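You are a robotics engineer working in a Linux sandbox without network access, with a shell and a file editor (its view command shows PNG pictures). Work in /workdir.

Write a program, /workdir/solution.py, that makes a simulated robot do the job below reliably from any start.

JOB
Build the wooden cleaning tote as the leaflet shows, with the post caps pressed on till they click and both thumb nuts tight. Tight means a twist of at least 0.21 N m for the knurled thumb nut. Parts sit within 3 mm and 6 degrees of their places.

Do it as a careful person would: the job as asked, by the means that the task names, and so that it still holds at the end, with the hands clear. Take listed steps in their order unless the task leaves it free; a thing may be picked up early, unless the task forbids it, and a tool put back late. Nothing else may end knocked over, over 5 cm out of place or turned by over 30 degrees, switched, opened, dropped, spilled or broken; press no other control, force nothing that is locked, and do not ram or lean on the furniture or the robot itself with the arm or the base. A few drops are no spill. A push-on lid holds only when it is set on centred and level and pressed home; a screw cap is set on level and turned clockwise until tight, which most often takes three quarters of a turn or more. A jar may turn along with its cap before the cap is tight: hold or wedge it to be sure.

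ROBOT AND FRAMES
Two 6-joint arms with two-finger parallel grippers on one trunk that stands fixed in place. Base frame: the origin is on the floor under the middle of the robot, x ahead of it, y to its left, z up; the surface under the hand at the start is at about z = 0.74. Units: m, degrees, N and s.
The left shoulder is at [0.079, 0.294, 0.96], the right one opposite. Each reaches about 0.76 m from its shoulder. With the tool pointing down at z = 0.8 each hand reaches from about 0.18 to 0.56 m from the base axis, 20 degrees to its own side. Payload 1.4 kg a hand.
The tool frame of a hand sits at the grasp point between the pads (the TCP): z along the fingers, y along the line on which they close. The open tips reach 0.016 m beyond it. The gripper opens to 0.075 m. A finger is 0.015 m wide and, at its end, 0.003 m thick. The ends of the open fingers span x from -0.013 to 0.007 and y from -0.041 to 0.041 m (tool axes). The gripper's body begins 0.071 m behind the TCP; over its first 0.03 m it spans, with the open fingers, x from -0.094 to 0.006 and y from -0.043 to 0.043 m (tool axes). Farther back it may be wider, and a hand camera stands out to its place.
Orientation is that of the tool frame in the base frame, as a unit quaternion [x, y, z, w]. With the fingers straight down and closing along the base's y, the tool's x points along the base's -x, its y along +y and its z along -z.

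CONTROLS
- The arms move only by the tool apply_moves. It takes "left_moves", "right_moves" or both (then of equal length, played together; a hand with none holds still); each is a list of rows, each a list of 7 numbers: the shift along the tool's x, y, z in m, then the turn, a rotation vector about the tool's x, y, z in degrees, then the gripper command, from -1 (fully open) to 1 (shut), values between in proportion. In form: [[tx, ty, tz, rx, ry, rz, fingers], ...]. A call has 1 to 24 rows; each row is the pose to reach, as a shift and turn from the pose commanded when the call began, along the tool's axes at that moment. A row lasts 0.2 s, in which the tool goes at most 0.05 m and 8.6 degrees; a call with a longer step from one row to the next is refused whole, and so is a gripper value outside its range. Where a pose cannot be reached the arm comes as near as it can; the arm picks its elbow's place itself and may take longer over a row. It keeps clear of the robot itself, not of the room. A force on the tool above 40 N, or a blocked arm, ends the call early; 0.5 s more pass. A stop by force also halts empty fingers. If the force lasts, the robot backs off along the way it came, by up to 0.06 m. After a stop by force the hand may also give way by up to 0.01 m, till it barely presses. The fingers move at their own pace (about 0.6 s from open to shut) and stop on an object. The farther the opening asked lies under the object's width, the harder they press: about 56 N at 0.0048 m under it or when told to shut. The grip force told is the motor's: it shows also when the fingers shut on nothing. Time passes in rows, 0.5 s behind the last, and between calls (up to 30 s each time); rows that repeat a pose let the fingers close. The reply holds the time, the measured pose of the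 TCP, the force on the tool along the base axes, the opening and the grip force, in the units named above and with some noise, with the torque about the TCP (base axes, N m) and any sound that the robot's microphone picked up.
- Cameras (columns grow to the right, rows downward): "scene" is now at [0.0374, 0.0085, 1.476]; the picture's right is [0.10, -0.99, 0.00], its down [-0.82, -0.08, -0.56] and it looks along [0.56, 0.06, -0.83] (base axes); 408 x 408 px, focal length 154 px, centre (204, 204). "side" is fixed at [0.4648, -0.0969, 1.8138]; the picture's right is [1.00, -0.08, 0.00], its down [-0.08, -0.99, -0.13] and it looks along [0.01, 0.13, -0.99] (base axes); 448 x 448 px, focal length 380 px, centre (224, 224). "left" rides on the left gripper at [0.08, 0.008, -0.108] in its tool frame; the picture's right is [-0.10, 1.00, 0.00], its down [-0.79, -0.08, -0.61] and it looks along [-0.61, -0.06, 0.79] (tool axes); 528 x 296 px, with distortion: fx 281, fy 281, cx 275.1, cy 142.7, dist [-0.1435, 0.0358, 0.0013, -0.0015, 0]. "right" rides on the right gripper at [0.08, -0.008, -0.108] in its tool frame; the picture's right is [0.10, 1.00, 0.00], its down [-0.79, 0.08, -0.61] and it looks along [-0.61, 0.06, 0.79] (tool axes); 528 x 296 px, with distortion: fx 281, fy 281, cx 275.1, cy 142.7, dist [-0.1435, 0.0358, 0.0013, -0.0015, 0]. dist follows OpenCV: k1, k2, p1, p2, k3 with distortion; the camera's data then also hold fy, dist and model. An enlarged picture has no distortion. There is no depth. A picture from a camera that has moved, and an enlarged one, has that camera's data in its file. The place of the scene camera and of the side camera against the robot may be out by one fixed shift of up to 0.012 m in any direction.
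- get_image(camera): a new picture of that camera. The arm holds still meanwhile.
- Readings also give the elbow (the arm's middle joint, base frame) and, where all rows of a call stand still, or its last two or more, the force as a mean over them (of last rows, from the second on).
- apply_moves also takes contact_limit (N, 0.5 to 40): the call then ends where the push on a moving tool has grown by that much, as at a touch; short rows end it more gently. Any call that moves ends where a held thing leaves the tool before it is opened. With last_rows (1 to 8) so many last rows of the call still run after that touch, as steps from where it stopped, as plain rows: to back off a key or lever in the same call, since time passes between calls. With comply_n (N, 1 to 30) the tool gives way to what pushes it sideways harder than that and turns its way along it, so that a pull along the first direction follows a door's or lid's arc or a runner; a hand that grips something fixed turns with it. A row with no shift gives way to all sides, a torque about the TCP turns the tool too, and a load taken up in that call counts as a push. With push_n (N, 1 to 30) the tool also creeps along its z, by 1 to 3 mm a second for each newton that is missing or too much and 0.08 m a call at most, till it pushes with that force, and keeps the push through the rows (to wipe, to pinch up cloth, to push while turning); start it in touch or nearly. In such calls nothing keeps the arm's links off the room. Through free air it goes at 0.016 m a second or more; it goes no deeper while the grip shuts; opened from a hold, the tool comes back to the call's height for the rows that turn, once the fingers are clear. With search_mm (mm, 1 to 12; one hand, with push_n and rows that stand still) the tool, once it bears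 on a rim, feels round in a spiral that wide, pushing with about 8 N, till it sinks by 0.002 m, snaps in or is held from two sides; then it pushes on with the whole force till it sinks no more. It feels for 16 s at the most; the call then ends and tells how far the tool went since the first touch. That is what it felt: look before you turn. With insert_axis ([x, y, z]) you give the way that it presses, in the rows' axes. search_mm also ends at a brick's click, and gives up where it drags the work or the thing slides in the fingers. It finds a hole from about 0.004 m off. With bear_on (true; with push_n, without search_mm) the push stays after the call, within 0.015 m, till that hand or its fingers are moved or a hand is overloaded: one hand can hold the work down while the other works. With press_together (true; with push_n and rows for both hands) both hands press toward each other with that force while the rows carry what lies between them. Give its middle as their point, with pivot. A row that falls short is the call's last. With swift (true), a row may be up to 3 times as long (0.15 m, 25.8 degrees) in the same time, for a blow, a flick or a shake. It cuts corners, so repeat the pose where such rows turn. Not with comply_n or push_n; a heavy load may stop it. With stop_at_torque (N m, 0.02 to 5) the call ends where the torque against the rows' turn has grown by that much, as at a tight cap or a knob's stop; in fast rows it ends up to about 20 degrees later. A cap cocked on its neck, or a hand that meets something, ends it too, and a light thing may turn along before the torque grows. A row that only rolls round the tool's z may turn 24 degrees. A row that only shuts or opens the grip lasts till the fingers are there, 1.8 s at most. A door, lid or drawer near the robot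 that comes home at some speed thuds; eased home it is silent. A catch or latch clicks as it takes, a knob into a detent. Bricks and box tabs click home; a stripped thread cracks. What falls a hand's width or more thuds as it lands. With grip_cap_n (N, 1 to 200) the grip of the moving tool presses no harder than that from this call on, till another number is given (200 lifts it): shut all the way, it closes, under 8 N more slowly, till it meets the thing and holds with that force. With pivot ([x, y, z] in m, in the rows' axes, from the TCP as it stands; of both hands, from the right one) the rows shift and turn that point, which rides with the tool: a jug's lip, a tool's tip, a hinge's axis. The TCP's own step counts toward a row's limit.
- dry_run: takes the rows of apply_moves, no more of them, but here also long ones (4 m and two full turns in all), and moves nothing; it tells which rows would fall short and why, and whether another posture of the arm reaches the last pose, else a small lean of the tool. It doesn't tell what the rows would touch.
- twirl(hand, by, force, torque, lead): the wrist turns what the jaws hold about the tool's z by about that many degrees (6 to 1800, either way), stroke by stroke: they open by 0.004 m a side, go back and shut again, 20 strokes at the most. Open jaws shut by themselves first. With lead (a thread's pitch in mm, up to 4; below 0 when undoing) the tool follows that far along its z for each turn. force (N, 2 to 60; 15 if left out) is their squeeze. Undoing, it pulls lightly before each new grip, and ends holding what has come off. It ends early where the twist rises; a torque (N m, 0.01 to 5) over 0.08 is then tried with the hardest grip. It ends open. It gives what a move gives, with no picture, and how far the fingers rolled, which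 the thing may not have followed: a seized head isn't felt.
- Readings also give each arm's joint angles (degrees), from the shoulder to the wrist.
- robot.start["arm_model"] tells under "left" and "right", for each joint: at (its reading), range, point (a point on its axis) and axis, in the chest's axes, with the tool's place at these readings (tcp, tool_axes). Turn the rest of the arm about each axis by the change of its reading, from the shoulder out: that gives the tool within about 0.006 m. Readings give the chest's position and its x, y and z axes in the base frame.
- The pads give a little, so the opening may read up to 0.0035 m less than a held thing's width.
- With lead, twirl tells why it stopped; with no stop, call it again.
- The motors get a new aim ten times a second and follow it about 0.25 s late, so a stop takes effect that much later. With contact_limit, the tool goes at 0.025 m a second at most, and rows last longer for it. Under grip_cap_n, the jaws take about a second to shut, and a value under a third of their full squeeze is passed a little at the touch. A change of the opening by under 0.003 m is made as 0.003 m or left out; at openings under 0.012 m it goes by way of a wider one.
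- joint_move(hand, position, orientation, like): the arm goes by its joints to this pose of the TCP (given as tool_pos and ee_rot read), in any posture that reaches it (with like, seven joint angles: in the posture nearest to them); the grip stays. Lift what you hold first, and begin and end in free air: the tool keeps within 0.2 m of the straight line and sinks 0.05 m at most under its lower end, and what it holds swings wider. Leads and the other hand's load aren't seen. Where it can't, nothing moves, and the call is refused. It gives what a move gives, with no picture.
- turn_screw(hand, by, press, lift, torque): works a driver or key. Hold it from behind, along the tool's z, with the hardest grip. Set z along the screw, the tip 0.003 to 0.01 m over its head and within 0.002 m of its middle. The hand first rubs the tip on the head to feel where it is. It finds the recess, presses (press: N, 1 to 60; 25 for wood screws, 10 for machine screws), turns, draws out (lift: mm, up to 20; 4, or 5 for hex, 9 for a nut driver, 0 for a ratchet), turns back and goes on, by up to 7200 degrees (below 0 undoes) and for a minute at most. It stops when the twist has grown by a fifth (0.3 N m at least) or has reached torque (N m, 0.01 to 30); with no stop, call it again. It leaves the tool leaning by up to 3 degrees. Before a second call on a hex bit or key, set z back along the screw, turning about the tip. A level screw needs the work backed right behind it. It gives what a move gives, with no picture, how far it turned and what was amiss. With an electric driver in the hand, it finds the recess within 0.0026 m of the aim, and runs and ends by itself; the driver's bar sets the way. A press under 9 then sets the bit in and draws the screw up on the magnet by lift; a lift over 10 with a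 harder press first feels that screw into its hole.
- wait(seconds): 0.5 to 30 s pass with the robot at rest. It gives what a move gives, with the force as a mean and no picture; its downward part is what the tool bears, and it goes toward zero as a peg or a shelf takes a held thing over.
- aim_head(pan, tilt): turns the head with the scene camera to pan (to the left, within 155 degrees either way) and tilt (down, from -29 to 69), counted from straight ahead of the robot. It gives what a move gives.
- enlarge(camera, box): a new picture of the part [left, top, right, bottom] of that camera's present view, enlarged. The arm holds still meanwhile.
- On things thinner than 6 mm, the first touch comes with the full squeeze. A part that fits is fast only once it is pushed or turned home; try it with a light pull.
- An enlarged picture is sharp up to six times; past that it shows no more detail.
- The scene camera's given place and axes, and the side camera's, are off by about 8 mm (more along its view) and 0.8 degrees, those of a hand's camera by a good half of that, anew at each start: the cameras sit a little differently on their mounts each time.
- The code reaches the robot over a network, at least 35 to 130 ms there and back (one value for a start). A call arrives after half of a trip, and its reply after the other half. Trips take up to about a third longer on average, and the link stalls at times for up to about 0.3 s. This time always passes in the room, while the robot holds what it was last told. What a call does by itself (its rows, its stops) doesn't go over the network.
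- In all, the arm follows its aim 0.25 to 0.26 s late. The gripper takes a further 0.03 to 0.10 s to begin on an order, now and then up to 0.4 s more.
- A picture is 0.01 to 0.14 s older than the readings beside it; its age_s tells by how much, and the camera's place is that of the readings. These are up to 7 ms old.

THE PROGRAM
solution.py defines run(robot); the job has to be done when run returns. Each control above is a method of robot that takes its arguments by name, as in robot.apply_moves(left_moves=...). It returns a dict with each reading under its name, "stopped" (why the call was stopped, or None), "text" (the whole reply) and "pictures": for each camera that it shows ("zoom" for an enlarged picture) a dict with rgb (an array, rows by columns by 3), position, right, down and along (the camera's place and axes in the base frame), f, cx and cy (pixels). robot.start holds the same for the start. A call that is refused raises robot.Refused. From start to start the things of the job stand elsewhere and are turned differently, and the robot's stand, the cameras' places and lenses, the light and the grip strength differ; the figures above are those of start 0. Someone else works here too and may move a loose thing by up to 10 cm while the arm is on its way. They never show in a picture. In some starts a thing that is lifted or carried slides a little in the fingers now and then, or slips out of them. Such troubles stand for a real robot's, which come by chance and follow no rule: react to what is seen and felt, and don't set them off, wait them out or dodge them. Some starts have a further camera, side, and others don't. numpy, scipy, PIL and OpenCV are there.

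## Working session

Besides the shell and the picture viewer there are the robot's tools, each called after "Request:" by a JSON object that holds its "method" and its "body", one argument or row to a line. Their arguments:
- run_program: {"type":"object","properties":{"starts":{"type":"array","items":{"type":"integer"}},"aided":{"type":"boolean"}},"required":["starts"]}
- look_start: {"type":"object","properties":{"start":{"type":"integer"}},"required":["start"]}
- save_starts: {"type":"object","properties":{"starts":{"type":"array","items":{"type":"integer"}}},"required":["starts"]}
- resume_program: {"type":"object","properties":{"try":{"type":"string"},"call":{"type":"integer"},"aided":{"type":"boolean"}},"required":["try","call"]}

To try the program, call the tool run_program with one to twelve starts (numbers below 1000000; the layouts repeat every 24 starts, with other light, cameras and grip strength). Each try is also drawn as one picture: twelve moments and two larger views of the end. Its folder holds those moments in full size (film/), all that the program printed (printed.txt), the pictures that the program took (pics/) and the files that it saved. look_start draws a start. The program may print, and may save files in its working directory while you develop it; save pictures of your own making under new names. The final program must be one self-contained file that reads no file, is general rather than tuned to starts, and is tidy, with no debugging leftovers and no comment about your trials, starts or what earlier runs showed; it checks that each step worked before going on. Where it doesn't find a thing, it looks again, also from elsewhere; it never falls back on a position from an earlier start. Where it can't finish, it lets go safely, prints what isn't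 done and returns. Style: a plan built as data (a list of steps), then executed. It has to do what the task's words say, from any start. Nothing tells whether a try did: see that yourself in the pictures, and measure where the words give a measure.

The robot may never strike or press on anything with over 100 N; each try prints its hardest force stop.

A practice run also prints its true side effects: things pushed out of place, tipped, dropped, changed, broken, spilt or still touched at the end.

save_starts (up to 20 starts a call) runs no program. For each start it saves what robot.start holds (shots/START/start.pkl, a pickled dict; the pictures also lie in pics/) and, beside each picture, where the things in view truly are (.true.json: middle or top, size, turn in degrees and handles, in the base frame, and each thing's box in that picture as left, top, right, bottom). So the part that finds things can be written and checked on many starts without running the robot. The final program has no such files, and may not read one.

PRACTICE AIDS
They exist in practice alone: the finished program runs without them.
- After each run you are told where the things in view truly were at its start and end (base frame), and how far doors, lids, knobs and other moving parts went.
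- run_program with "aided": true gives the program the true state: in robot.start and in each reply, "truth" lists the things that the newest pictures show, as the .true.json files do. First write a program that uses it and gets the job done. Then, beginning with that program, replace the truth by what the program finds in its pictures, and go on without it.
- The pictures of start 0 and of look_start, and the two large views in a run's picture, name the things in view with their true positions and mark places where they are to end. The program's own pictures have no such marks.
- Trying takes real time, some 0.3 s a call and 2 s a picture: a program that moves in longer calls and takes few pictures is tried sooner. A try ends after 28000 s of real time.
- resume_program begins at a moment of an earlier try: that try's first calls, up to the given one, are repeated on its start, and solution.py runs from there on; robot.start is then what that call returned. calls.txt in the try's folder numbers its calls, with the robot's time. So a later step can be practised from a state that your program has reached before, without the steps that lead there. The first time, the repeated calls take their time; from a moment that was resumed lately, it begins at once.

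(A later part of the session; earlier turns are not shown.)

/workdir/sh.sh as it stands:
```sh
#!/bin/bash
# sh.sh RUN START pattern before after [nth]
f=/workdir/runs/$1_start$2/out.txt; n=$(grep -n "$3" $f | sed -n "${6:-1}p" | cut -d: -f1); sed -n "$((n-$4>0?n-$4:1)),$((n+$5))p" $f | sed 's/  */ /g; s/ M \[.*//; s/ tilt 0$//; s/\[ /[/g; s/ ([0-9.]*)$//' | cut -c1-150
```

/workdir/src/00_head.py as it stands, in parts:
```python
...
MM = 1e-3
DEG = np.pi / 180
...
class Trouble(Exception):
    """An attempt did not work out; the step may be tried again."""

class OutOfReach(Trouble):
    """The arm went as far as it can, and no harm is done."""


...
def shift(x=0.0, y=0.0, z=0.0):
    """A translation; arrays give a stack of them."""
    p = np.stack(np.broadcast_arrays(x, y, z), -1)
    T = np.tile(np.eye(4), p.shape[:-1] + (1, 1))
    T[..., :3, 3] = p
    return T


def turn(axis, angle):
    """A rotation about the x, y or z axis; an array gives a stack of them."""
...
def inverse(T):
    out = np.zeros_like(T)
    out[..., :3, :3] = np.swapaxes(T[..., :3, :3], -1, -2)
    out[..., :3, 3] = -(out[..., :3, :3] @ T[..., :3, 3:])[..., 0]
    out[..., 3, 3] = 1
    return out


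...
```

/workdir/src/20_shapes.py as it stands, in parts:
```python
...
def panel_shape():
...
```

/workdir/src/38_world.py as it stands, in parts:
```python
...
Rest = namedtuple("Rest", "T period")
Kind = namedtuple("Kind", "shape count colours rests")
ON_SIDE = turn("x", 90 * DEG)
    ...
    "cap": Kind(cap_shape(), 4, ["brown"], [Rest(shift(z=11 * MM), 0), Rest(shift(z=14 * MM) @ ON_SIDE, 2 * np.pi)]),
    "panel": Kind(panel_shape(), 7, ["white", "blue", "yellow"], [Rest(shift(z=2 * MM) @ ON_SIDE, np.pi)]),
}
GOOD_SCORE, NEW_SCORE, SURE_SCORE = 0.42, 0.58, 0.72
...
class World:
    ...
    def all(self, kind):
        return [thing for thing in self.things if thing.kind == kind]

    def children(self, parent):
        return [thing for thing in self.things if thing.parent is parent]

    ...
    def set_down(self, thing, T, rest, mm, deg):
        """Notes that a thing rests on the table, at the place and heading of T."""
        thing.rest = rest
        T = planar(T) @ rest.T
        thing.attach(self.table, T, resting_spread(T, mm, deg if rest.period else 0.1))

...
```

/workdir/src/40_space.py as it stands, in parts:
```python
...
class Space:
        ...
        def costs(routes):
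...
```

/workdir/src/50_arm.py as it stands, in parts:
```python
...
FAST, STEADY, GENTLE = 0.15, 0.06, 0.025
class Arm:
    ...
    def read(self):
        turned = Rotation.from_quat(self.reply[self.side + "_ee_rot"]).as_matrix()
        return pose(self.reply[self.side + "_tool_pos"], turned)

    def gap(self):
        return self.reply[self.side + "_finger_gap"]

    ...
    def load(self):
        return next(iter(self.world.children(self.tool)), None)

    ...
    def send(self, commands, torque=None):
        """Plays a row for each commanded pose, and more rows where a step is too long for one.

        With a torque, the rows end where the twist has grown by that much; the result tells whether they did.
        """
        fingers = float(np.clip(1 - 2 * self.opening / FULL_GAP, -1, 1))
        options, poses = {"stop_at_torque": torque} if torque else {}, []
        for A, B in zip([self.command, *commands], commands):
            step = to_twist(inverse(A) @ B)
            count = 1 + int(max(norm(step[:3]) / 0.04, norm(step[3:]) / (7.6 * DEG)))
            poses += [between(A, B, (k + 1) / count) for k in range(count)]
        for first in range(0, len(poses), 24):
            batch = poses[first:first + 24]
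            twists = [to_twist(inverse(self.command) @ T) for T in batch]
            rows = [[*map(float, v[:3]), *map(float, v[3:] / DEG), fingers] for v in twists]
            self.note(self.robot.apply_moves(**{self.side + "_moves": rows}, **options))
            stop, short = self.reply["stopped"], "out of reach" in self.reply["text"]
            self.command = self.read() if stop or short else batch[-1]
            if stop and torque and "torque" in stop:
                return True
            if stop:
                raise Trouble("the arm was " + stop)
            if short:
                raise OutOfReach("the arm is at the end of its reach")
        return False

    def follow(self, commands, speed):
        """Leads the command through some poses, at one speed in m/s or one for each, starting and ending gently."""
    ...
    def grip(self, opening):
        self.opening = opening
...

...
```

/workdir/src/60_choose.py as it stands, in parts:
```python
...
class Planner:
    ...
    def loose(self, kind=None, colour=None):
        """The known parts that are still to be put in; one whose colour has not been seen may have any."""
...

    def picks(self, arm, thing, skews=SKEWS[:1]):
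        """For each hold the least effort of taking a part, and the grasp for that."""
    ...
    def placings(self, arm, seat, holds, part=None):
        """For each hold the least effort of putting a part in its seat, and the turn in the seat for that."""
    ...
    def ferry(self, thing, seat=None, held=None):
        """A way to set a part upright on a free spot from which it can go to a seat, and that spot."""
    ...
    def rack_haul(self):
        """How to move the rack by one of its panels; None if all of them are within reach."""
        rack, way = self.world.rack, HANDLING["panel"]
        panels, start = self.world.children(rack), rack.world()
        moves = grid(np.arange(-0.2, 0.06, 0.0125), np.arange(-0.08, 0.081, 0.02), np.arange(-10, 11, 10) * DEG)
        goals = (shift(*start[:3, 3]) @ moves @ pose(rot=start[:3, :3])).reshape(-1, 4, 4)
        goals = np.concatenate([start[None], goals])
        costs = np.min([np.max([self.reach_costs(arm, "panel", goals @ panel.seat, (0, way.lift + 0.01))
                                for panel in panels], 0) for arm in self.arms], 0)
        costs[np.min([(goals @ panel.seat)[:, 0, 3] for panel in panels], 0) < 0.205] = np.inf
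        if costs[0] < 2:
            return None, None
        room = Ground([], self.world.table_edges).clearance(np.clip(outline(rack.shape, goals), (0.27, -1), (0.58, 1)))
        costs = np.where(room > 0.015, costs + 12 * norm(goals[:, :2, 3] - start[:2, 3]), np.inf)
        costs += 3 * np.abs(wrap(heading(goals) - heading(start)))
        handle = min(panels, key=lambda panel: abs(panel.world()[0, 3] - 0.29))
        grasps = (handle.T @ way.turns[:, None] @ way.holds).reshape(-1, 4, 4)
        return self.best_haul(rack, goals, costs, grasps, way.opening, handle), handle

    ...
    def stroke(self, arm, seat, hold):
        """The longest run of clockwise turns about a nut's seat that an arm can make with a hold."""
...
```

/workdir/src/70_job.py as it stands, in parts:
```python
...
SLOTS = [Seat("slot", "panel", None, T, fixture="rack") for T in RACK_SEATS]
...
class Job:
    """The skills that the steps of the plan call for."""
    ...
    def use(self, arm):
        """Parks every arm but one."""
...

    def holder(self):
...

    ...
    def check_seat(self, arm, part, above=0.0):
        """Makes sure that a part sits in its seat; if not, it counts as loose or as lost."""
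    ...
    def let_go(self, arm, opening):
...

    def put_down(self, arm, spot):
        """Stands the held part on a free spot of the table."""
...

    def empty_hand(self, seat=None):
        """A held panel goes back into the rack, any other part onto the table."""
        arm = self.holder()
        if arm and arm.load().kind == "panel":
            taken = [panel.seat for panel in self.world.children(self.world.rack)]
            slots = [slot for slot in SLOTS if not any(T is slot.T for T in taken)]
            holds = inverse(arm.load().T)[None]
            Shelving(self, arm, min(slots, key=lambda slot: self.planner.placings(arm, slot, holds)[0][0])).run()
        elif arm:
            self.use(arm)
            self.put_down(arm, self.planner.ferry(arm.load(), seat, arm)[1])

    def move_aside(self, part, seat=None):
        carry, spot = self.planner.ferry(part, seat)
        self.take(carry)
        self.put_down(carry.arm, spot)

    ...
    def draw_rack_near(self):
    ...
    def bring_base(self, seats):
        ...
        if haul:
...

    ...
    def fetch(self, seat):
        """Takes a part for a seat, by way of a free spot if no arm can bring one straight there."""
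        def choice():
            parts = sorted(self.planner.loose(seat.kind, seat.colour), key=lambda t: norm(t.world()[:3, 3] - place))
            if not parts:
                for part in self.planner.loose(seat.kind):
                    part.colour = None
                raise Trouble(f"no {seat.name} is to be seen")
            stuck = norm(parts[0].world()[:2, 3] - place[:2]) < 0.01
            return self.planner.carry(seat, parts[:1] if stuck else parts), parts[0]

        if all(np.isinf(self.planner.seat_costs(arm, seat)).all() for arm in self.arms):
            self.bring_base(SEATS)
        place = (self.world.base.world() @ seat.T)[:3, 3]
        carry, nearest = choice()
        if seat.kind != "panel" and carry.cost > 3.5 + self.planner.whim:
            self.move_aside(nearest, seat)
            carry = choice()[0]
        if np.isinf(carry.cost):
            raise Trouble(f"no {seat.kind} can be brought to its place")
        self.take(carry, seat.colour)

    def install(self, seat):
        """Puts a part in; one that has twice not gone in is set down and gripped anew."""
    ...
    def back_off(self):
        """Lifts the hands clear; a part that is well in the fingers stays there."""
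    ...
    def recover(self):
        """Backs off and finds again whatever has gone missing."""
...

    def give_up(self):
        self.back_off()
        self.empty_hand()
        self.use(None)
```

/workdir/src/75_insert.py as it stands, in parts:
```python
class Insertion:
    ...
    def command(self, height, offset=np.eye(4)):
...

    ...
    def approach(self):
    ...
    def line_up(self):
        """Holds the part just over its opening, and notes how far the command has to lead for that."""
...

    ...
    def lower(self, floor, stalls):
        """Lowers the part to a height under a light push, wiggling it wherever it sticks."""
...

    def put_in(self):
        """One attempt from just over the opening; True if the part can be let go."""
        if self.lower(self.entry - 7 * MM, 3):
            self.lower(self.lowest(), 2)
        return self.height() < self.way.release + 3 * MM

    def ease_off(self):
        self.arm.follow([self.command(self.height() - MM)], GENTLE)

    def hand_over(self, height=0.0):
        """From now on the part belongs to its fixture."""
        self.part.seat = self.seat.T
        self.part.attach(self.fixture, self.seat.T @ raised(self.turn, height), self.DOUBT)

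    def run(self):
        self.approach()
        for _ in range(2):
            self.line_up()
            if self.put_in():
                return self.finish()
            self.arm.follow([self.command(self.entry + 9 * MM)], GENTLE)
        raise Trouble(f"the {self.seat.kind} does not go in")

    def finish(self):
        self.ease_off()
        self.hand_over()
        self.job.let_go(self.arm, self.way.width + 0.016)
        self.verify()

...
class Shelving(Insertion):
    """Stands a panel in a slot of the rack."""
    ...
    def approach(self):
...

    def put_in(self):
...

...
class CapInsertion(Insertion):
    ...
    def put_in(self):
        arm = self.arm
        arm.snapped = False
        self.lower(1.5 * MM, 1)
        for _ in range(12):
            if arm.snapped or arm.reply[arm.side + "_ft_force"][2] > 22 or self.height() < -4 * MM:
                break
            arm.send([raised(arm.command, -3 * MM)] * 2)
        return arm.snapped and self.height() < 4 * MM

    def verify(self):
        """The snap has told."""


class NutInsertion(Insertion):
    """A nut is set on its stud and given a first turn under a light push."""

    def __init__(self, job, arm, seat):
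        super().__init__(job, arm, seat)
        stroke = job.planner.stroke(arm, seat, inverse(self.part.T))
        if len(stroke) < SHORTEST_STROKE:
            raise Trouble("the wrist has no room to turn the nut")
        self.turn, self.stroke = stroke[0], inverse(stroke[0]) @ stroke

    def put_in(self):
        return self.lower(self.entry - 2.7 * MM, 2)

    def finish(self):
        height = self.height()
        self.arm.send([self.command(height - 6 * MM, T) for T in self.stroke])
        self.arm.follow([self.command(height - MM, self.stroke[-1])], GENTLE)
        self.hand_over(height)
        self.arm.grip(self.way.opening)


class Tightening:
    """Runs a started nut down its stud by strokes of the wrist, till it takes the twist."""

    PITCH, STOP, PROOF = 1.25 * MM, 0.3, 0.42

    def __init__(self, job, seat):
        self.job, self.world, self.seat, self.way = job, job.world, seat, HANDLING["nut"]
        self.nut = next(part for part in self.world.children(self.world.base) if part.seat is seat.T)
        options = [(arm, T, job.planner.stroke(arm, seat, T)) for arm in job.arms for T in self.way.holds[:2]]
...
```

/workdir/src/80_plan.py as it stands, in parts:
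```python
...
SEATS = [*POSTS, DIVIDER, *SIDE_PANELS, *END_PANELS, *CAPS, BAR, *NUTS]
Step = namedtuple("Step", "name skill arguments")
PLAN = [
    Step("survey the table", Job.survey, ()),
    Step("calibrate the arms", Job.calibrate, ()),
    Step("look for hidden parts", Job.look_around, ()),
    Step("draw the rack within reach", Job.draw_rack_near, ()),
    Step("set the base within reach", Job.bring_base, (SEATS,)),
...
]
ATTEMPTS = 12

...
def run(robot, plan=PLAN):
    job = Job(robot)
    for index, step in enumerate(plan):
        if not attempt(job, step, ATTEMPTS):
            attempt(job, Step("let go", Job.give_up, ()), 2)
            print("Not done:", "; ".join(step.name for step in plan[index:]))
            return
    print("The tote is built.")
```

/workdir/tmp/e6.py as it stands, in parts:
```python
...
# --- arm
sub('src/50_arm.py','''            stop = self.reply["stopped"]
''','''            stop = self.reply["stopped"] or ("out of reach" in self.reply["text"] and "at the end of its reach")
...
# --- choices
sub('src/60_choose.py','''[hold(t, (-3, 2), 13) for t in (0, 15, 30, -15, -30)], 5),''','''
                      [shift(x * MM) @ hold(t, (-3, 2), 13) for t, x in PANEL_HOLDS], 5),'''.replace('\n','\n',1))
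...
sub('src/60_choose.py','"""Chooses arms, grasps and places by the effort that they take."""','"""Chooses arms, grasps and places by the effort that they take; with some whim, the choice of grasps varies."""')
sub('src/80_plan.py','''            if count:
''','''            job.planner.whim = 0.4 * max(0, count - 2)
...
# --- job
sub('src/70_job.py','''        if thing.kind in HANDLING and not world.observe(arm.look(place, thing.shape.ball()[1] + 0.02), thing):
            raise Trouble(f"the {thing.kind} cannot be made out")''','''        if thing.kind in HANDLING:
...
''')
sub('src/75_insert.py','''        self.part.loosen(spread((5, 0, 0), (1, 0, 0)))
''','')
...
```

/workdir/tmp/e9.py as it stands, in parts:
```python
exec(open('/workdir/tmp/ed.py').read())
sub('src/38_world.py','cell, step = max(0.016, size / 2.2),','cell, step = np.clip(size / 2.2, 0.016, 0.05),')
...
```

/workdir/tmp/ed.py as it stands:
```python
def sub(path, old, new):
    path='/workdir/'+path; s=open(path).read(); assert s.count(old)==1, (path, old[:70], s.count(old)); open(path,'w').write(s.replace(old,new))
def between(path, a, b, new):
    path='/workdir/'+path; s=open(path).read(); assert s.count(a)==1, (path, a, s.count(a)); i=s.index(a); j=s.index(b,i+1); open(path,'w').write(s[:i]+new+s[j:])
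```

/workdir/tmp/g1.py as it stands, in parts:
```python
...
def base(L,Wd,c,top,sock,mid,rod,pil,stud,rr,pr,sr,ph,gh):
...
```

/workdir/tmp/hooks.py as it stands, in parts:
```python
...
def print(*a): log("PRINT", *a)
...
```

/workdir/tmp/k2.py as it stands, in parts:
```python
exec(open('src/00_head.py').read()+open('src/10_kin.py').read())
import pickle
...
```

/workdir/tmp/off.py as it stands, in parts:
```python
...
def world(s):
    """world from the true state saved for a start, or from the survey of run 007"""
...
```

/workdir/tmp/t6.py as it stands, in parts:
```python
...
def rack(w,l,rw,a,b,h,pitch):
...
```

```bash
cd /workdir && cat > tmp/r7.py <<'E'
exec(open('/workdir/tmp/off.py').read())
W,arms,P=world(9)
for t in P.loose():
    if t.kind!='panel': t.parent=None
W.set_down(W.base,shift(.5,-.1),W.base.rest,1,1)
for y in (.2,.3,.43):
  for yaw in (-105,-90,-75):
    out=[]
    for x in np.arange(.19,.27,.01):
        T=shift(x,y)@turn('z',yaw*DEG)
        W.set_down(W.rack,T,W.rack.rest,1,1)
        p=min(W.all('panel'),key=lambda p:p.world()[0,3]); d=np.array([x,y])-p.world()[:2,3]
        W.set_down(W.rack,shift(*d)@T,W.rack.rest,1,1)
        c=P.picks(arms[0],p)[0]
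        out.append('%.1f/%.1f'%(c[0],c.min()))
    print(y,yaw,*out)
E
OMP_NUM_THREADS=1 python3 tmp/r7.py
```

```text
0.2 -105 inf/inf inf/2.5 1.4/1.2 0.4/0.4 0.4/0.4 0.3/0.3 0.3/0.3 0.3/0.3 0.3/0.3
0.2 -90 inf/inf inf/inf 0.6/0.6 0.4/0.4 0.3/0.3 0.3/0.3 0.3/0.3 0.3/0.3 0.3/0.3
0.2 -75 inf/inf inf/2.1 1.0/0.8 0.3/0.3 0.3/0.3 0.3/0.3 0.3/0.3 0.3/0.3 0.3/0.3
0.3 -105 inf/inf inf/2.3 1.4/0.9 0.7/0.7 0.6/0.6 0.5/0.5 0.4/0.4 0.4/0.4 0.3/0.3
0.3 -90 inf/inf inf/inf 1.1/1.1 0.8/0.8 0.7/0.7 0.5/0.5 0.5/0.5 0.4/0.4 0.3/0.3
0.3 -75 inf/inf inf/2.3 1.4/0.9 0.7/0.7 0.6/0.6 0.5/0.5 0.4/0.4 0.4/0.4 0.3/0.3
0.43 -105 inf/2.6 inf/1.6 1.0/0.8 0.3/0.3 0.3/0.3 0.3/0.3 0.3/0.3 0.3/0.3 0.3/0.3
0.43 -90 inf/inf inf/2.6 0.5/0.5 0.3/0.3 0.3/0.3 0.3/0.3 0.3/0.3 0.3/0.3 0.3/0.3
0.43 -75 inf/inf inf/2.5 0.8/0.8 0.3/0.3 0.3/0.3 0.3/0.3 0.3/0.3 0.3/0.3 0.3/0.3
```

```bash
cd /workdir && ./sh.sh 022 0 "PRINT put in the white side panel 4" 62 2 | cut -c1-150
```

```text
[421 657] STEP put in the white side panel 4 real 784 cpu 100
[421 657] carry 3.5 left
[421 657] route room 40 mid 33 24 via [-25 12 104 79 -15 -19 -3 25 97 46 -20 -39]
[422 663] swing l p[553. 331. 855.] q[1. 50. 62. 63. -27. -74.]
[423 663] see#167 rack True s0.75 e1270 su3 tier0/1 None d [-1. -0.3 -0.2 -0. -0. 0.1] 
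[424 663] see#168 panel True s0.82 e301 su12 tier0/1 white d [0.4 -0.2 -0.3 -0.1 -0.3 0.5] err [18.2 -13.3 -3.3]
[426 665] settle True [-0.3 1.2 0.3]
[428 669] settle True [-0.9 -0.3 0. ]
[429 670] grip 3.4
[430 670] see#169 rack True s0.61 e1343 su4 tier0/1 None d [-0.4 -0.3 -0.5 0.2 -0.1 -0.3] 
[430 670] see#170 panel True s0.78 e131 su1 tier0/2 white d [1.3 -0. 0.2 -0.3 -0.2 0.1] err [19. -12.9 -3.3]
[432 673] see#171 panel True s0.83 e242 su2 tier0/2 white d [-0.1 -0.1 -0.1 0.1 0.1 -0.1] err [20.6 -12. -2.5] tilt 1
[432 673] route room 27 mid 40 15 via [-9 28 69 55 1 2 -36 24 78 37 10 12]
[434 682] .31 [-13.9 -1.8 103.5 -13.9 -1.7 102.7] lag [-1.9 -0.5 -4.3] F [-4.6 1.6 -2.2]
[434 682] swing l p[445. 93. 923.] q[-20. 32. 77. 67. 30. 70.]
[435 682] see#172 base True s0.76 e673 su2 tier0/1 None d [2.3 -1.3 -0.5 -0.2 -0.2 0.2] err [10.7 -9.2 -0.5]
[436 682] see#173 panel True s0.85 e60 su0 tier0/2 white d [0. 0. 0. 0. 0.1 -0. ] err [8.6 -11.6 -2.3]
[436 682] see#174 base True s0.80 e688 su0 tier0/1 brown d [-0.2 -0. 0. 0. 0. -0. ] err [10.7 -9.3 -0.5]
[437 684] .3 [-14.4 1. 92.2 -14.4 1.3 91.9] lag [0.9 0.8 -1.3] F [4. -1.3 2. ]
[438 685] .1 [-13.8 -0.7 91.6 -13.8 -1.1 91.7] lag [-0. 0.6 -1.5] F [0.4 -1.6 -1.9]
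[438 685] settle True [0.7 -0.1 0.6 1.1 -0.2 0.7]
[439 686] .4 [-0.5 1.7 80. -0.5 2.1 79.7] lag [1.5 0.7 2.9] F [8.1 -1.7 0.6]
[440 687] .1 [-0.3 1.9 79.9 -0.3 2.2 79.5] lag [2.5 0.9 5.1] F [-1.2 -0.6 -1.4]
[441 688] .1 [-0.1 -1. 82.7 -0.1 -1.2 83.5] lag [1.3 0.6 4.6] F [-0.8 -1.4 -1.2]
[442 689] .1 [-0.5 -0.9 82.7 -0.5 -1. 83.5] lag [0.9 0.7 4.7] F [-0.3 -1.2 -1.2]
[442 689] settle True [0.8 -0.6 -0.3 0.9 -0.6 0.5]
[443 689] see panel None
[443 689] see#176 base True s0.77 e960 su0 tier0/1 brown d [0.6 0.1 -0. 0.1 0. 0.2] err [10.9 -9.2 -0.5]
[444 690] .1 [-1.4 -0.6 83.6 -1.4 -0.4 84.2] lag [0.8 1.5 1.1] F [2.1 -1.2 0.8]
[445 691] .1 [-0.9 -1.2 81.5 -0.9 -1.1 82. ] lag [0.3 1.9 -0.2] F [1.1 0.2 0.1]
[446 692] .1 [-1. -0.5 80.5 -1. -0.3 80.8] lag [0.1 2.7 -1.1] F [2.6 0.4 0.8]
[447 693] .1 [-0.5 -0.6 80.2 -0.5 -0.4 80.5] lag [-0.3 2.8 -2. ] F [-0.9 -0.7 1.3]
[448 694] .1 [-0.4 -0.5 79.4 -0.4 -0.9 79.5] lag [-0.7 3.2 -2.1] F [3.7 -0.6 2.2]
[449 694] .1 [-0.8 -0.1 77.8 -0.8 -0.3 77.9] lag [-0.7 3.8 -0.8] F [1.5 -0.4 1. ]
[449 694] settle False [0. -0.8 -1.2 0.2 -0.8 -1.1]
[450 696] .4 [-0.3 -0.4 72.7 -0.3 -0.5 72.9] lag [-0.7 3.4 -3.6] F [-0.5 -0.7 0.2]
[451 698] .4 [-1. -0.4 66.5 -1. -0.5 66.7] lag [-0.7 4.2 -2.4] F [1. 0.1 1.1]
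[451 698] lower panel True 66.6
[452 699] .4 [-2. -1.1 58.5 -2. -1. 59. ] lag [-1.2 5.3 -9.7] F [1.5 -1. 4.3]
[453 700] .4 [-1.9 -1.2 58.2 -1.9 -1.1 58.7] lag [-1.3 5.2 -12. ] F [3.4 -1.2 5.4]
[454 704] .16 [-2.3 -0.9 57.9 -2.3 -0.5 58.1] lag [-0.8 5.8 -8.1] F [2.3 -1.7 3.7]
[455 708] .16 [-2.5 -0.8 57.1 -2.5 0.1 57.5] lag [-0.7 5.8 -7.9] F [-0.8 -0.5 3.6]
[455 708] lower panel False 57.3
[456 711] .9 [0.1 0.6 75.8 0.1 1. 75.3] lag [-0.3 3.2 7.3] F [0.9 -0.4 -1. ]
[457 711] see panel None
[457 711] see#178 base True s0.78 e1043 su0 tier0/1 wood d [0.6 -0.5 -0.3 -0. -0. 0.1] err [11. -9.1 -0.5]
[458 712] .1 [-0.8 0.2 80.7 -0.8 0.8 80.6] lag [-0.3 3.7 4.8] F [1.5 -1.7 -0.9]
[459 713] .1 [-1. 0.4 80.3 -1. 0.3 80.3] lag [0.4 4.5 4. ] F [-4.9 -0.1 -2.8]
[460 714] .1 [-0.9 0.1 80.6 -0.9 -0. 80.8] lag [0.6 5. 2.8] F [-0.1 -0.6 -0.3]
[461 715] .1 [-0.5 0.4 81.3 -0.5 0.2 81.4] lag [0.8 5.2 0.9] F [-3.4 -0.6 -1.6]
[462 716] .1 [-0.5 0.3 81.2 -0.5 0.1 81.3] lag [1. 5.6 -0.8] F [-0.7 -1.1 0.3]
[463 716] .1 [-0.5 0.2 81.2 -0.5 0.2 81.3] lag [1.2 5.9 -2.4] F [0. -1.4 0.8]
[463 716] settle False [-0.3 -0.5 2.2 -0.3 -0.5 2.3]
[464 718] .4 [-0.7 0.2 73.2 -0.7 0.4 73.3] lag [1.1 6.2 -2.5] F [-0.9 -1.6 1. ]
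[465 719] .4 [-1.2 -0.7 65.7 -1.2 -0.6 66.1] lag [0.5 6.7 -3. ] F [0. -0.3 1.1]
[465 719] lower panel True 65.9
[466 721] .4 [-2.7 -1.1 58.4 -2.7 -0.7 59.4] lag [0.5 8.1 -11.9] F [0. -1.8 5.1]
[467 722] .4 [-2.7 -1.1 58.3 -2.6 -0.7 59.3] lag [0.5 8.1 -13.7] F [2.8 -2.2 6.5]
[468 726] .16 [-3.4 -0.9 57.9 -3.4 -0.5 58.9] lag [0.6 8.7 -9.7] F [0.1 -1.6 2.9]
[469 730] .16 [-3.2 -0.6 56.7 -3.2 0.3 57.6] lag [0.9 8.6 -8.8] F [-6.3 -1.8 3. ]
[469 730] lower panel False 57.1
[470 732] .9 [-1.1 0.9 73.7 -1.1 1.5 73.9] lag [1.4 6.4 7.5] F [-0.7 -0.6 -1.9]
[470 732] PRINT put in the white side panel 4: the panel does not go in
[471 735] recover missing []
[471 735] route room 4 mid 29 37 via [-40 35 46 75 9 39 -11 32 56 79 -14 -26]
```

```bash
cd /workdir && for s in 0 2 4 6 9 11; do echo "$s: $(grep -h 'lower \(panel\|post\|bar\)' runs/022_start$s/out.txt | awk '{printf "%s%s%.0f ", substr($(NF-3),1,2), substr($(NF-2),1,1), $(NF-1)}')"; echo "   wiggles: $(grep -c '^.*    \.16 ' runs/022_start$s/out.txt)"; done; ./sh.sh 022 4 "PRINT draw the rack" 12 14 | cut -c1-150
```

```text
0: poT78 poT1 poT76 poT-1 poT79 poT-0 poT78 poT0 paT67 paT46 paT66 paT2 paT66 paT1 paT64 paT2 paT67 paF57 paT66 paF57 paF20 paT0 paT68 paT-0 paT66 paT6 paT69 paT2 baT12 baT0 
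   wiggles: 12
2: poT81 poT-1 poT76 poT-0 poT80 poT0 poT80 poT0 paT68 paT47 paT68 paT35 paT69 paT3 paT63 paT47 paT68 paT45 paT66 paT6 paT65 paT3 baT15 baT0 
   wiggles: 9
4: poT79 poT-0 poT78 poT-0 poT80 poT-0 poT76 poF3 paT64 paT46 paT67 paT52 paT66 paT5 paT67 paT45 paT68 paT31 paT61 paT6 paT64 paT1 baT15 baT1 
   wiggles: 7
6: poT81 poT2 poT81 poT-0 poT78 poT1 poT75 poT-1 paT66 paT44 paT69 paT6 paT69 paT5 paT66 paT2 paT67 paT1 paT68 paT4 paT65 paT3 baT18 baT1 
   wiggles: 5
9: poT78 poT-0 poT78 poT-1 poT76 poT-1 poT76 poT0 paT66 paT46 paT68 paT0 paT69 paT34 paT64 paT42 
   wiggles: 3
11: poT76 poT-1 poT80 poT-1 poT79 poT-1 poT78 poT-0 paT67 paT43 paT64 paT36 paT69 paT-4 paT66 paT2 paT66 paT36 paT69 paT5 paT69 paT6 baT16 baT0 
   wiggles: 6
[54 108] settle True [-0.8 -0.6 1.7]
[59 114] settle True [-0.3 0.5 -1.1]
[60 115] grip 3.5
[60 115] settle True [0. 0. 0.]
[62 116] see#34 rack True s0.63 e1274 su1 tier0/3 None d [-0.7 2.1 -0.2 -0.4 0.6 0.2] 
[64 118] see#35 rack True s0.56 e1005 su1 tier0/3 None d [0.7 2.3 -1.2 -0.6 0.7 0. ] 
[66 121] see#36 rack True s0.45 e562 su2 tier0/3 None d [-0. 1.1 -1.3 1. 0.7 0.1] 
[68 123] see#37 rack True s0.46 e596 su2 tier0/3 None d [0.5 0.1 -2.1 -1.3 0.3 -0.4] 
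[70 125] see#38 rack True s0.58 e1040 su0 tier0/3 None d [-1. 1.1 0.5 -0.3 0.2 0.3] 
[72 127] see#39 rack True s0.46 e588 su1 tier0/3 None d [0.6 0.5 -0.8 -0.7 0.3 -0.6] 
[74 128] see#40 rack True s0.44 e544 su2 tier0/3 None d [0.1 1. -2.2 0.4 0.5 0.3] 
[76 130] see#41 rack False s0.40 e380 su1 tier0/3 None d [0.2 0.2 0.1 -0.8 -0. -0.8] 
[76 130] PRINT draw the rack within reach: the rack does not come along
[77 132] grip 19.8
[78 135] route room 40 mid 40 40 via [18 -3 113 71 -1 43 52 -3 110 73 0 21]
[80 142] swing l p[80. 512. 977.] q[86. -2. 108. 75. 0. 3.]
[88 142] see#42 base True s0.80 e1952 su2 tier0/1 wood d [-0. -0.4 0.3 -0. 0. 0. ] err [-10.4 -8.9 1.5]
[88 142] see#43 leaflet True s0.87 e394 su1 tier0/1 None d [-0.1 -0.1 -0. -0. 0.2 -0. ] 
[88 142] see#44 bar True s0.85 e327 su1 tier0/1 brown d [0.1 -0.1 -0.2 0.1 0. -0. ] err [-13. -6.6 -1.1]
[88 142] see#45 post True s0.88 e511 su0 tier0/1 wood d [-0. 0. -0. 0. 0. 0.] err [-10.1 -6.2 -0.9]
[88 142] see#46 post True s0.90 e436 su0 tier0/1 wood d [0. -0. -0. 0. -0. 0.] err [-7.6 -9.8 -1. ]
[88 142] see#47 post True s0.86 e447 su0 tier0/1 wood d [0. -0. -0.1 -0. 0. -0. ] err [-14.9 -7.6 -0.9]
[88 142] see#48 post True s0.76 e349 su0 tier0/1 wood d [-0.1 0. 0. 0. 0. 0. ] err [-16.2 -8.3 -0.9]
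[88 142] see#49 nut True s0.86 e106 su0 tier0/1 yellow d [0. -0. -0.1 -0. 0.1 -0. ] 
[88 142] see#50 nut True s0.87 e103 su0 tier0/1 yellow d [0.1 -0. -0.1 0. 0. 0. ] 
[88 142] see#51 cap True s0.88 e144 su0 tier0/1 brown d [0. -0. -0.1 -0. -0.1 0. ] err [-10.9 -5.7 -1.2]
[88 142] see#52 cap True s0.85 e127 su0 tier0/1 brown d [0.1 -0.1 -0.1 -0. -0. 0. ] err [-14.5 -6.7 -1.3]
```

```bash
cd /workdir && cat > tmp/e10.py <<'E'
exec(open('/workdir/tmp/ed.py').read())
# insertion: never haul on a part that is held fast
between('src/75_insert.py', '    def run(self):\n        self.approach()\n        for _ in range(2):', '    def finish(self):\n        self.ease_off()', '''    def draw_out(self):
        """Lifts the part off its opening; False if it is held fast."""
        self.arm.follow([self.command(self.entry + 0.011)], GENTLE)
        return self.height() > self.entry + 3.5 * MM

    def run(self):
        self.approach()
        for _ in range(2):
            self.line_up()
            if self.put_in() or not self.draw_out():
                return self.finish()
        raise Trouble(f"the {self.seat.kind} does not go in")

''')
sub('src/75_insert.py', '''        return arm.snapped and self.height() < 4 * MM

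    def verify(self):
        """The snap has told."""
''', '''        return arm.snapped

    def verify(self):
        if not self.arm.snapped:
            self.job.check_seat(self.arm, self.part)
''')
between('src/75_insert.py', '''    def put_in(self):
        return self.lower(self.entry - 2.7 * MM, 2)''', 'class Tightening', '''    def put_in(self):
        self.lower(self.entry - 2.7 * MM, 2)
        height = self.height()
        if height > self.entry + 2.5 * MM:
            return False
        self.arm.send([self.command(height - 6 * MM, T) for T in self.stroke])
        self.arm.follow([self.command(height + 0.01, self.stroke[-1])], GENTLE)
        if self.height() > height + 4.5 * MM:
            self.arm.send([self.command(height + 0.01, T) for T in self.stroke[::-1]])
            return False
        self.turn = self.stroke[-1] @ self.turn
        return True

    def finish(self):
        self.ease_off()
        self.hand_over(self.height())
        self.arm.grip(self.way.opening)


''')
sub('src/75_insert.py', '"""A nut is set on its stud and given a first turn under a light push."""', '"""A nut is set on its stud, given a first turn under a light push and tried with a light pull."""')
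# rack
sub('src/60_choose.py', '''        costs[np.min([(goals @ panel.seat)[:, 0, 3] for panel in panels], 0) < 0.205] = np.inf
''', '''        nearest = np.min([(goals @ panel.seat)[:, 0, 3] for panel in panels], 0)
        costs += 150 * np.maximum(0.238 + 0.01 * self.whim - nearest, 0)
''')
sub('src/70_job.py', '''        if seat.kind != "panel" and carry.cost > 3.5 + self.planner.whim:
            self.move_aside(nearest, seat)
            carry = choice()[0]
''', '''        if seat.kind != "panel" and carry.cost > 3.5 + self.planner.whim:
            self.move_aside(nearest, seat)
            carry = choice()[0]
        elif np.isinf(carry.cost) and nearest.parent is self.world.rack:
            self.draw_rack_near()
            self.bring_base(SEATS)
            carry = choice()[0]
''')
E
python3 tmp/e10.py && grep -n "rests\[0\]\|\.rest\b" src/*.py
```

```text
src/38_world.py:38:        self.rest = KINDS[kind].rests[0] if kind in KINDS else None
src/38_world.py:80:        thing.rest = rest
src/38_world.py:125:        slacks = [resting_spread(thing.T, mm, 8 if thing.rest.period else 0) for mm in (7, max(7, length / 5))]
src/60_choose.py:157:        return self.world.table.world() @ T[some] @ KINDS[thing.kind].rests[0].T, cost[some]
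src/70_job.py:189:        self.world.set_down(part, part.world(), KINDS[part.kind].rests[0], 2, 3)
src/70_job.py:224:        self.world.set_down(fixture, fixture.world(), fixture.rest, 3, 2)
src/70_job.py:242:                world.set_down(fixture, planar(arm.tool.world()) @ inverse(grasp), fixture.rest, 4, 3)
```

```bash
cd /workdir && grep -n "lower nut False" runs/*/out.txt | cut -c1-80; grep -h -B1 -A2 "lower nut True" runs/018*/out.txt runs/022*/out.txt | sed 's/  */ /g; s/ M \[.*//; s/\[ /[/g' | grep -v "^--" | awk '{sub(/^\[[^]]*\]/,""); printf "%s%s", $0, (NR%4?" |":"\n")}' | cut -c1-200
```

```text
runs/018_start1/out.txt:1257:[ 995 1468]  lower nut False 11.8 (0.0)
runs/018_start5/out.txt:967:[ 762 1092]  lower nut False 8.5 (0.1)
runs/022_start4/out.txt:1154:[ 939 1400]  lower nut False 9.1 (0.1)
runs/022_start4/out.txt:1168:[ 950 1416]  lower nut False 10.9 (0.1)
 .4 [-0.7 1.2 7.7] lag [-0.9 -1.5 0.9] F [1.5 -1. 1.8] | lower nut True 7.7 (0.0) | .20 [-1.6 2.2 6.6] lag [-1.6 -2.2 -4.2] F [-5.5 3.5 -1.5] | .2 [-1.8 2.1 6.9] lag [-1.9 -2.5 0.4] F [-3.9 2.6 -2.6]
 .4 [0.5 0.1 8.1] lag [0.6 1. -0. ] F [1.1 1.1 1.3] | lower nut True 8.1 (0.0) | .12 [0.2 -1. 7.9] lag [1.7 1.1 -3.6] F [3.6 5.5 2.2] | .1 [0.3 -0.9 8. ] lag [1.4 0.8 1.4] F [-3.8 -6.3 -4.5]
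 .4 [-0.6 0.5 7.7] lag [-0. -1.3 -1.5] F [0.6 -0.4 3. ] | lower nut True 7.7 (0.0) | .32 [1. -0.6 6.7] lag [-1.1 -2.9 -4.3] F [-1.3 -0.1 3.8] | .2 [0.6 -0.4 7. ] lag [-1.2 -2.2 0.7] F [-1.9 1.1 -2.3]
 .4 [-0.5 -0.5 8.1] lag [-0.3 -0.7 -0.9] F [2.6 -0.2 -0.4] | lower nut True 8.1 (0.0) | .20 [-0.1 -1.2 7.3] lag [-0.9 -0.9 -3.1] F [3.8 -1.9 1.3] | .2 [-0. -0.7 7.4] lag [-0.7 -1.1 1.8] F [-3.7 1.6 -4
 .4 [0.6 0.3 8.2] lag [-0.9 0.4 -1.7] F [2.8 2.1 2.7] | lower nut True 8.2 (0.0) | .21 [0.3 -0.7 7.3] lag [-0.4 0.4 -4. ] F [-5.6 -5.9 -3.4] | .1 [1.7 -0.2 7.8] lag [-0.7 1.4 0.5] F [-8.7 -8.7 -6.2]
 .4 [0.6 -0.4 8.2] lag [1.4 -0.8 -4.8] F [-0.3 1.3 3.6] | lower nut True 8.2 (0.0) | .31 [-0.3 -2. 7.3] lag [3.8 -1.9 -7.2] F [0.8 1.1 4.6] | .1 [-0.1 -2.6 7.3] lag [3.4 -1.5 -2.8] F [-3.5 -3. -2. ]
 .4 [-0.9 1.2 7.6] lag [-0.6 -1.7 -0.8] F [3.9 3.5 1.4] | lower nut True 7.6 (0.0) | .20 [0.2 2.1 6.3] lag [-1.3 -0.7 -2.2] F [-4. -3.7 -3.6] | .1 [0.2 1.7 7.2] lag [-1. -0.9 2. ] F [-2. -0.9 -4.2]
 .16 [-0.6 1.9 8.2] lag [-3.5 -1.1 -6.1] F [-1.9 0.7 0.4] | lower nut True 8.2 (0.0) | .24 [2.9 0.1 7.8] lag [-1. 1.6 -4. ] F [1.9 -1.3 1.4] | .2 [2.6 0.2 7.7] lag [-1.4 1.5 1.1] F [-4.9 0.3 -3.1]
 .4 [0.8 0.1 7.8] lag [-2.6 -1.8 -0.1] F [3.3 -1.6 5. ] | lower nut True 7.8 (0.0) | .29 [-0.3 0.1 7.2] lag [-2.6 -3.2 -1.7] F [-1.8 1.4 -1.4] | .1 [-0.6 -0.4 7.5] lag [-2.3 -3.2 2.8] F [-5. 2. -4.]
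 .4 [-0.6 -0.2 8.3] lag [-0.7 -0.3 -9.5] F [2.9 -2.8 7.7] | lower nut True 8.3 (0.0) | .29 [1.1 -1.2 6.6] lag [-1.7 -2.4 -6.4] F [-3.4 1.6 0.7] | .2 [1.4 -0.7 6.9] lag [-1.2 -2.3 -1.3] F [-2.5 1.8 -2.
 .4 [-0.2 -1.2 7.7] lag [-2.2 -0.1 -1.4] F [2.7 -1.1 1.5] | lower nut True 7.7 (0.0) | .32 [-0.6 -1.6 7. ] lag [-2.6 0.1 -3.7] F [5.2 -2.3 3. ] | .2 [0.7 -1.1 7. ] lag [-2.1 -1.1 1.6] F [-4.3 2.4 -7.6
 .4 [0.4 0.7 7.8] lag [0.4 -0.4 -1.7] F [0.6 -0.2 2.4] | lower nut True 7.8 (0.0) | .31 [0.1 0.6 7.1] lag [0.4 -0.6 -5.4] F [5.7 -2.1 5.8] | .1 [0.7 0.4 7.1] lag [0.1 -0.6 -0.5] F [-0.1 0.4 1. ]
 .4 [0.4 -0.8 7.7] lag [-1.2 0.2 -0.9] F [5.3 -1.6 1.9] | lower nut True 7.7 (0.0) | .21 [-0.2 -1.2 6.7] lag [-1.3 0.8 -2.9] F [-5.9 2.3 0.7] | .2 [0.2 -1.3 7.3] lag [-1.7 0.4 1.4] F [2.6 0.6 -0.2]
 .16 [-0.3 0.3 8.2] lag [1. 0.2 -7.4] F [0.7 1. 2.3] | lower nut True 8.2 (0.1) | .22 [0.5 0.4 7.5] lag [0.4 0.3 -5.3] F [-5.5 -6.4 -4.9] | .2 [0.1 0.1 7.9] lag [0.7 -0.2 -0.7] F [-7.2 -7.1 -5.7]
 .4 [-0.7 -1.1 7.7] lag [-1.1 -0.4 4.7] F [-0.9 1.6 -1.2] | lower nut True 7.7 (0.0) | .16 [-0. -1.1 6.9] lag [-0.9 -1. 1.6] F [-4.9 3.5 -3.1] | .1 [-0. -1.2 7.2] lag [-1.5 -1.1 6.2] F [-4.2 2.9 -4.4]
 .4 [-0.1 0.2 7.4] lag [-0.1 -1.7 -4.5] F [2.3 2.2 2.6] | lower nut True 7.4 (0.0) | .21 [0.9 1.1 6.3] lag [-0.7 -0.9 -6. ] F [-7. -7.4 -3.9] | .1 [0.2 -0.1 6.5] lag [0.2 -1.4 -1.3] F [-3.7 -2.9 -3. ]
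 .4 [0.8 0.4 7.8] lag [-1.1 -0.3 1.7] F [-0.8 0.4 -1.3] | lower nut True 7.8 (0.0) | .30 [-2.3 -1.6 7.9] lag [1.5 -2.1 -1.4] F [0.7 0.9 2.6] | .1 [-1.9 -1.8 7.9] lag [1. -3. 1.7] F [-3.3 -2.3 -2.5]
 .4 [-0.6 0.4 8.1] lag [0.4 -0.7 0.3] F [4.4 4.6 2.9] | lower nut True 8.1 (0.0) | .20 [0.3 1. 7.5] lag [0.1 0.1 -2.2] F [1.8 3.5 1.2] | .1 [0.4 0.9 7.4] lag [0. 0.2 2.7] F [-3.5 -4.1 -4.4]
 .4 [-0.5 0.9 7.9] lag [-0.6 -0.2 -1.1] F [3.9 -3. 1.9] | lower nut True 7.9 (0.0) | .23 [0.9 -0.8 7.2] lag [1.4 0.5 -4.6] F [-3.3 1.6 -2.4] | .2 [1.3 -0.8 7. ] lag [1.2 0.9 0.6] F [-8.9 5.1 -5.1]
 .4 [0.5 -1. 8. ] lag [0.3 -0.2 -2.8] F [-0.6 0.2 1.3] | lower nut True 8.0 (0.0) | .31 [-0.3 0.4 8.2] lag [-0.6 -0.7 -5.7] F [2.7 -0.8 3.4] | .1 [-0.4 0.2 8.3] lag [-0.9 -0.7 -1.3] F [-0.7 0.5 -0.9]
```

```bash
cd /workdir && for x in "018 1" "018 5"; do echo "== $x"; ./sh.sh $x "lower nut False" 5 20 | cut -c1-120; done
```

```text
== 018 1
[992 1459] .1 [-0.1 1.5 15.1] lag [-1.9 -1.9 0.2] F [7.1 -5.3 1.6]
[992 1459] settle False [1.5 -0.1 1.6 1.5 -0.1 1.6]
[993 1460] .4 [0.6 0.7 12.3] lag [-1.2 -1.3 -5.1] F [1. -1.5 2.9]
[994 1464] .16 [0.4 1.4 12.1] lag [-1.7 -1.7 -7.6] F [5.5 -2.5 5.5]
[995 1468] .16 [0.8 1.5 11.8] lag [-1.7 -1.2 -7.4] F [-3.2 2.6 1.5]
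[995 1468] lower nut False 11.8
[996 1469] .3 [0.5 -0.5 17.1] lag [-0. -1.4 1.3] F [-1.5 1.8 -1.8]
[997 1469] see#356 nut True s0.89 e193 su0 tier0/1 yellow d [0. 0. -0. 0. -0. -0.] 
[997 1469] see#357 base True s0.61 e426 su6 tier0/3 brown d [1.1 -1.1 1.2 0.8 0.4 -0.1] err [-1. -11.8 3.4]
[998 1471] .1 [-1.2 1.4 12.6] lag [-0.8 -2. 2.6] F [9.7 -7.3 3.4]
[999 1472] .1 [0.2 -0. 11.6] lag [-0.6 -1.6 4.2] F [0.3 1. -1.1]
[1000 1473] .1 [0.4 -0.6 13.4] lag [0.1 -1.3 4. ] F [-6.8 5.2 -3.7]
[1001 1474] .1 [0.2 -0.6 13.5] lag [0.6 -1.3 4. ] F [-0.1 -0.1 -0.3]
[1002 1474] .1 [0.5 0.4 14.6] lag [0.1 -0.9 3. ] F [-4.2 2.6 -2.2]
[1003 1475] .1 [-0.1 0.5 15.9] lag [-0.2 -1. 0.8] F [-1.5 0.7 -0.3]
[1003 1475] settle False [0.5 0.1 2.4 0.5 0.1 2.4]
[1004 1477] .4 [-0.7 1.2 7.7] lag [-0.9 -1.5 0.9] F [1.5 -1. 1.8]
[1004 1477] lower nut True 7.7
[1005 1482] .20 [-1.6 2.2 6.6] lag [-1.6 -2.2 -4.2] F [-5.5 3.5 -1.5]
[1006 1483] .2 [-1.8 2.1 6.9] lag [-1.9 -2.5 0.4] F [-3.9 2.6 -2.6]
[1007 1484] grip 50.5
[1008 1486] route room 17 mid 36 20 via [-37 30 46 79 -1 41 -37 36 46 67 -7 -7]
[1010 1492] swing l p[443. 69. 980.] q[-31. 42. 46. 86. -17. -60.]
[1011 1492] see#358 base True s0.62 e330 su3 tier0/3 brown d [-1.7 1.1 -1.1 -0.2 -0.1 0.3] err [-0.6 -11.6 3.4]
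[1012 1492] see#359 base True s0.62 e599 su1 tier0/3 brown d [-0.2 -0.7 -0.4 -0.2 -0. -0.1] err [-0.7 -11.5 3.4]
[1012 1492] see#360 nut True s0.84 e277 su0 tier0/1 yellow d [-0.2 -0.2 1. 0.2 0.2 0. ] 
== 018 5
[759 1083] .1 [-0.5 0.1 12.9] lag [-1.7 -1.6 1.9] F [1. 0.6 0.5]
[759 1083] settle True [0.2 0.5 -0.6 0.2 0.5 -0.6]
[760 1084] .4 [0.4 0.9 11. ] lag [-2. -0.7 -4.1] F [6.2 -3.4 4.1]
[761 1088] .16 [0.3 1.6 8.8] lag [-2.5 -0.7 -3.7] F [1.2 0.6 1.6]
[762 1092] .16 [0.6 1.6 8.5] lag [-2.4 -0.5 -5.6] F [-0.9 1.7 0.9]
[762 1092] lower nut False 8.5
[763 1093] .4 [0.4 2.3 14.5] lag [-3.5 -0.2 5.8] F [-2.3 1.2 -2.6]
[764 1093] see#276 nut True s0.87 e194 su12 tier0/1 yellow d [-1. -0. -0.3 -0. -0.2 0. ] 
[764 1093] see#277 base True s0.61 e517 su1 tier0/3 wood d [0.6 0.4 -0. -0.1 -0.3 0.1] err [5.9 0.5 -0.3]
[765 1094] .1 [1.2 1.1 14.9] lag [-3.9 0.8 4.6] F [-4.4 2.5 -1.9]
[766 1095] .1 [0.2 -1.1 14.8] lag [-2.6 0.3 3.7] F [3.1 -2.4 0. ]
[767 1096] .1 [0.2 -1.2 14.3] lag [-1.6 0.3 3.2] F [2. -1.3 -0.4]
[768 1097] .1 [-0.5 0.5 14.1] lag [-2.5 -0.2 2.8] F [0.4 -1.2 1.1]
[769 1098] .1 [-0.4 -0.7 14.3] lag [-1.9 -0.6 2.2] F [-1.7 1.9 -1.9]
[770 1098] .1 [-0.3 -0.6 14.4] lag [-1.5 -0.9 1.6] F [-1.8 0.7 -1.5]
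[770 1098] settle False [-0.5 0.5 0.9 -0.5 0.5 0.9]
[771 1100] .4 [-0.1 1.3 8.7] lag [-3.1 -0.5 -0.7] F [3.3 -1.5 1.9]
[772 1101] .4 [0.4 1.5 8.3] lag [-3.2 -0.1 -6. ] F [4.6 -2.7 5.8]
[773 1105] .16 [-0.6 1.9 8.2] lag [-3.5 -1.1 -6.1] F [-1.9 0.7 0.4]
[773 1105] lower nut True 8.2
[775 1111] .24 [2.9 0.1 7.8] lag [-1. 1.6 -4. ] F [1.9 -1.3 1.4]
[776 1112] .2 [2.6 0.2 7.7] lag [-1.4 1.5 1.1] F [-4.9 0.3 -3.1]
[777 1113] grip 49.8
[778 1115] route room 17 mid 40 20 via [-21 23 57 79 6 43 -30 17 56 79 -9 -9]
[780 1122] swing l p[428. 107. 976.] q[-27. 33. 62. 85. -13. -77.]
[781 1122] see#278 base True s0.61 e408 su1 tier0/3 brown d [0.3 0.8 0.4 0.1 0.3 0.2] err [6. -0.1 -0.3]
```

```bash
cd /workdir && cat > tmp/e11.py <<'E'
exec(open('/workdir/tmp/ed.py').read())
between('src/75_insert.py', '    def draw_out(self):', '    def finish(self):\n        self.ease_off()\n        self.hand_over()\n', '''    def holds_fast(self):
        """Tries the part with a light pull."""
        self.ease_off()
        height = self.height()
        self.arm.follow([self.command(height + 0.014)], GENTLE)
        return self.height() < height + 4.5 * MM

    def run(self):
        self.approach()
        for _ in range(2):
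            self.line_up()
            if self.put_in():
                return self.finish()
            self.arm.follow([self.command(self.entry + 9 * MM)], GENTLE)
        raise Trouble(f"the {self.seat.kind} does not go in")

''')
sub('src/75_insert.py', '''        return arm.snapped

''', '''        return arm.snapped or self.holds_fast()

''')
between('src/75_insert.py', '''        height = self.height()
        if height > self.entry + 2.5 * MM:''', '''    def finish(self):
        self.ease_off()
        self.hand_over(self.height())''', '''        height, first = self.height(), self.turn
        self.arm.send([self.command(height - 6 * MM, T) for T in self.stroke])
        self.turn = self.stroke[-1] @ first
        if self.height() < self.entry - 1.2 * MM or self.holds_fast():
            return True
        self.turn = first
        self.arm.send([self.command(height + 0.01, T) for T in self.stroke[::-1]])
        return False

''')
sub('src/75_insert.py', '"""A nut is set on its stud, given a first turn under a light push and tried with a light pull."""', '"""A nut is set on its stud and given a first turn under a light push."""')
# giving up
sub('src/38_world.py', '''"panel": Kind(panel_shape(), 7, ["white", "blue", "yellow"], [Rest(shift(z=2 * MM) @ ON_SIDE, np.pi)]),''',
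 '''"panel": Kind(panel_shape(), 7, ["white", "blue", "yellow"],
                  [Rest(shift(z=37 * MM), np.pi), Rest(shift(z=2 * MM) @ ON_SIDE, np.pi)]),''')
between('src/70_job.py', '    def empty_hand(self, seat=None):', '    def move_aside', '''    def empty_hand(self, seat=None, shelve=True):
        """A held panel goes back into the rack, any other part onto the table."""
        arm = self.holder()
        if arm and arm.load().kind == "panel" and shelve:
            taken = [panel.seat for panel in self.world.children(self.world.rack)]
            slots = [slot for slot in SLOTS if not any(T is slot.T for T in taken)]
            holds = inverse(arm.load().T)[None]
            Shelving(self, arm, min(slots, key=lambda slot: self.planner.placings(arm, slot, holds)[0][0])).run()
        elif arm:
            self.use(arm)
            self.put_down(arm, self.planner.ferry(arm.load(), seat, arm)[1])

''')
sub('src/70_job.py', '''    def give_up(self):
        self.back_off()
        self.empty_hand()
        self.use(None)
''', '''    def open_hands(self):
        """Lets go of what can be neither put in nor put away."""
        for arm in self.arms:
            if arm.opening == 0:
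                for part in self.world.children(arm.tool):
                    part.parent = None
                self.let_go(arm, arm.gap() + 0.016)
''')
between('src/80_plan.py', 'ATTEMPTS = 12', '    print("The tote is built.")', '''RETREAT = [
    Step("lift the hands", Job.back_off, ()),
    Step("put away the held part", Job.empty_hand, ()),
    Step("set down the held part", Job.empty_hand, (None, False)),
    Step("open the hands", Job.open_hands, ()),
    Step("take the hands clear", Job.use, (None,)),
]
ATTEMPTS = 12


def attempt(job, step, attempts):
    """Tries a step until it has worked, recovering from each trouble; a second stop by force ends it."""
    stops = 0
    for count in range(attempts):
        try:
            job.planner.whim = 0.4 * max(0, count - 2)
            if count:
                job.recover()
            step.skill(job, *step.arguments)
            return True
        except (Trouble, job.robot.Refused) as trouble:
            print(f"{step.name}: {trouble}")
            stops += isinstance(trouble, Blocked)
            if stops > 1:
                break
    return False


def run(robot, plan=PLAN):
    job = Job(robot)
    for index, step in enumerate(plan):
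        if not attempt(job, step, ATTEMPTS):
            for way_out in RETREAT:
                attempt(job, way_out, 2)
            print("Not done:", "; ".join(step.name for step in plan[index:]))
            return
''')
sub('src/00_head.py', '''class OutOfReach(Trouble):''', '''class Blocked(Trouble):
    """The arm was stopped by the force on it."""


class OutOfReach(Trouble):''')
sub('src/50_arm.py', '''                raise Trouble("the arm was " + stop)
''', '''                raise (Trouble if "left the tool" in stop else Blocked)("the arm was " + stop)
''')
E
python3 tmp/e11.py && ./build.sh tmp/hooks.py && OMP_NUM_THREADS=1 python3 tmp/r5.py 9 0 2
```

```text
built 2428
9 rack 1.7 [50.  0.] turn 0 bl 0 now 2.8 [ 0.   0.   0.   0.   1.   0.   0.1  1.   1.   0.   0.   0.   0.   0.   0.   0.   0.  30.   0.  31. ] 2s
0 now inf base 10.5 [558.7 209.9]->[410. 140.] yaw -7->68 bl 2 [ 0.  0.  0.  0.  1.  0.  0.  0.  0.  0.  0.  0.  0.  0.  0.  0.  0. 30.  0. 22.] 4s
2 now inf base 5.7 [399.6 -10.9]->[335.  -0.] yaw -92->-92 bl 0 [ 0.   0.   0.   0.   1.   1.2  0.   0.6  0.6  0.5  0.   0.   0.   0.   0.   0.   0.  20.   0.  31. ] 2s
```

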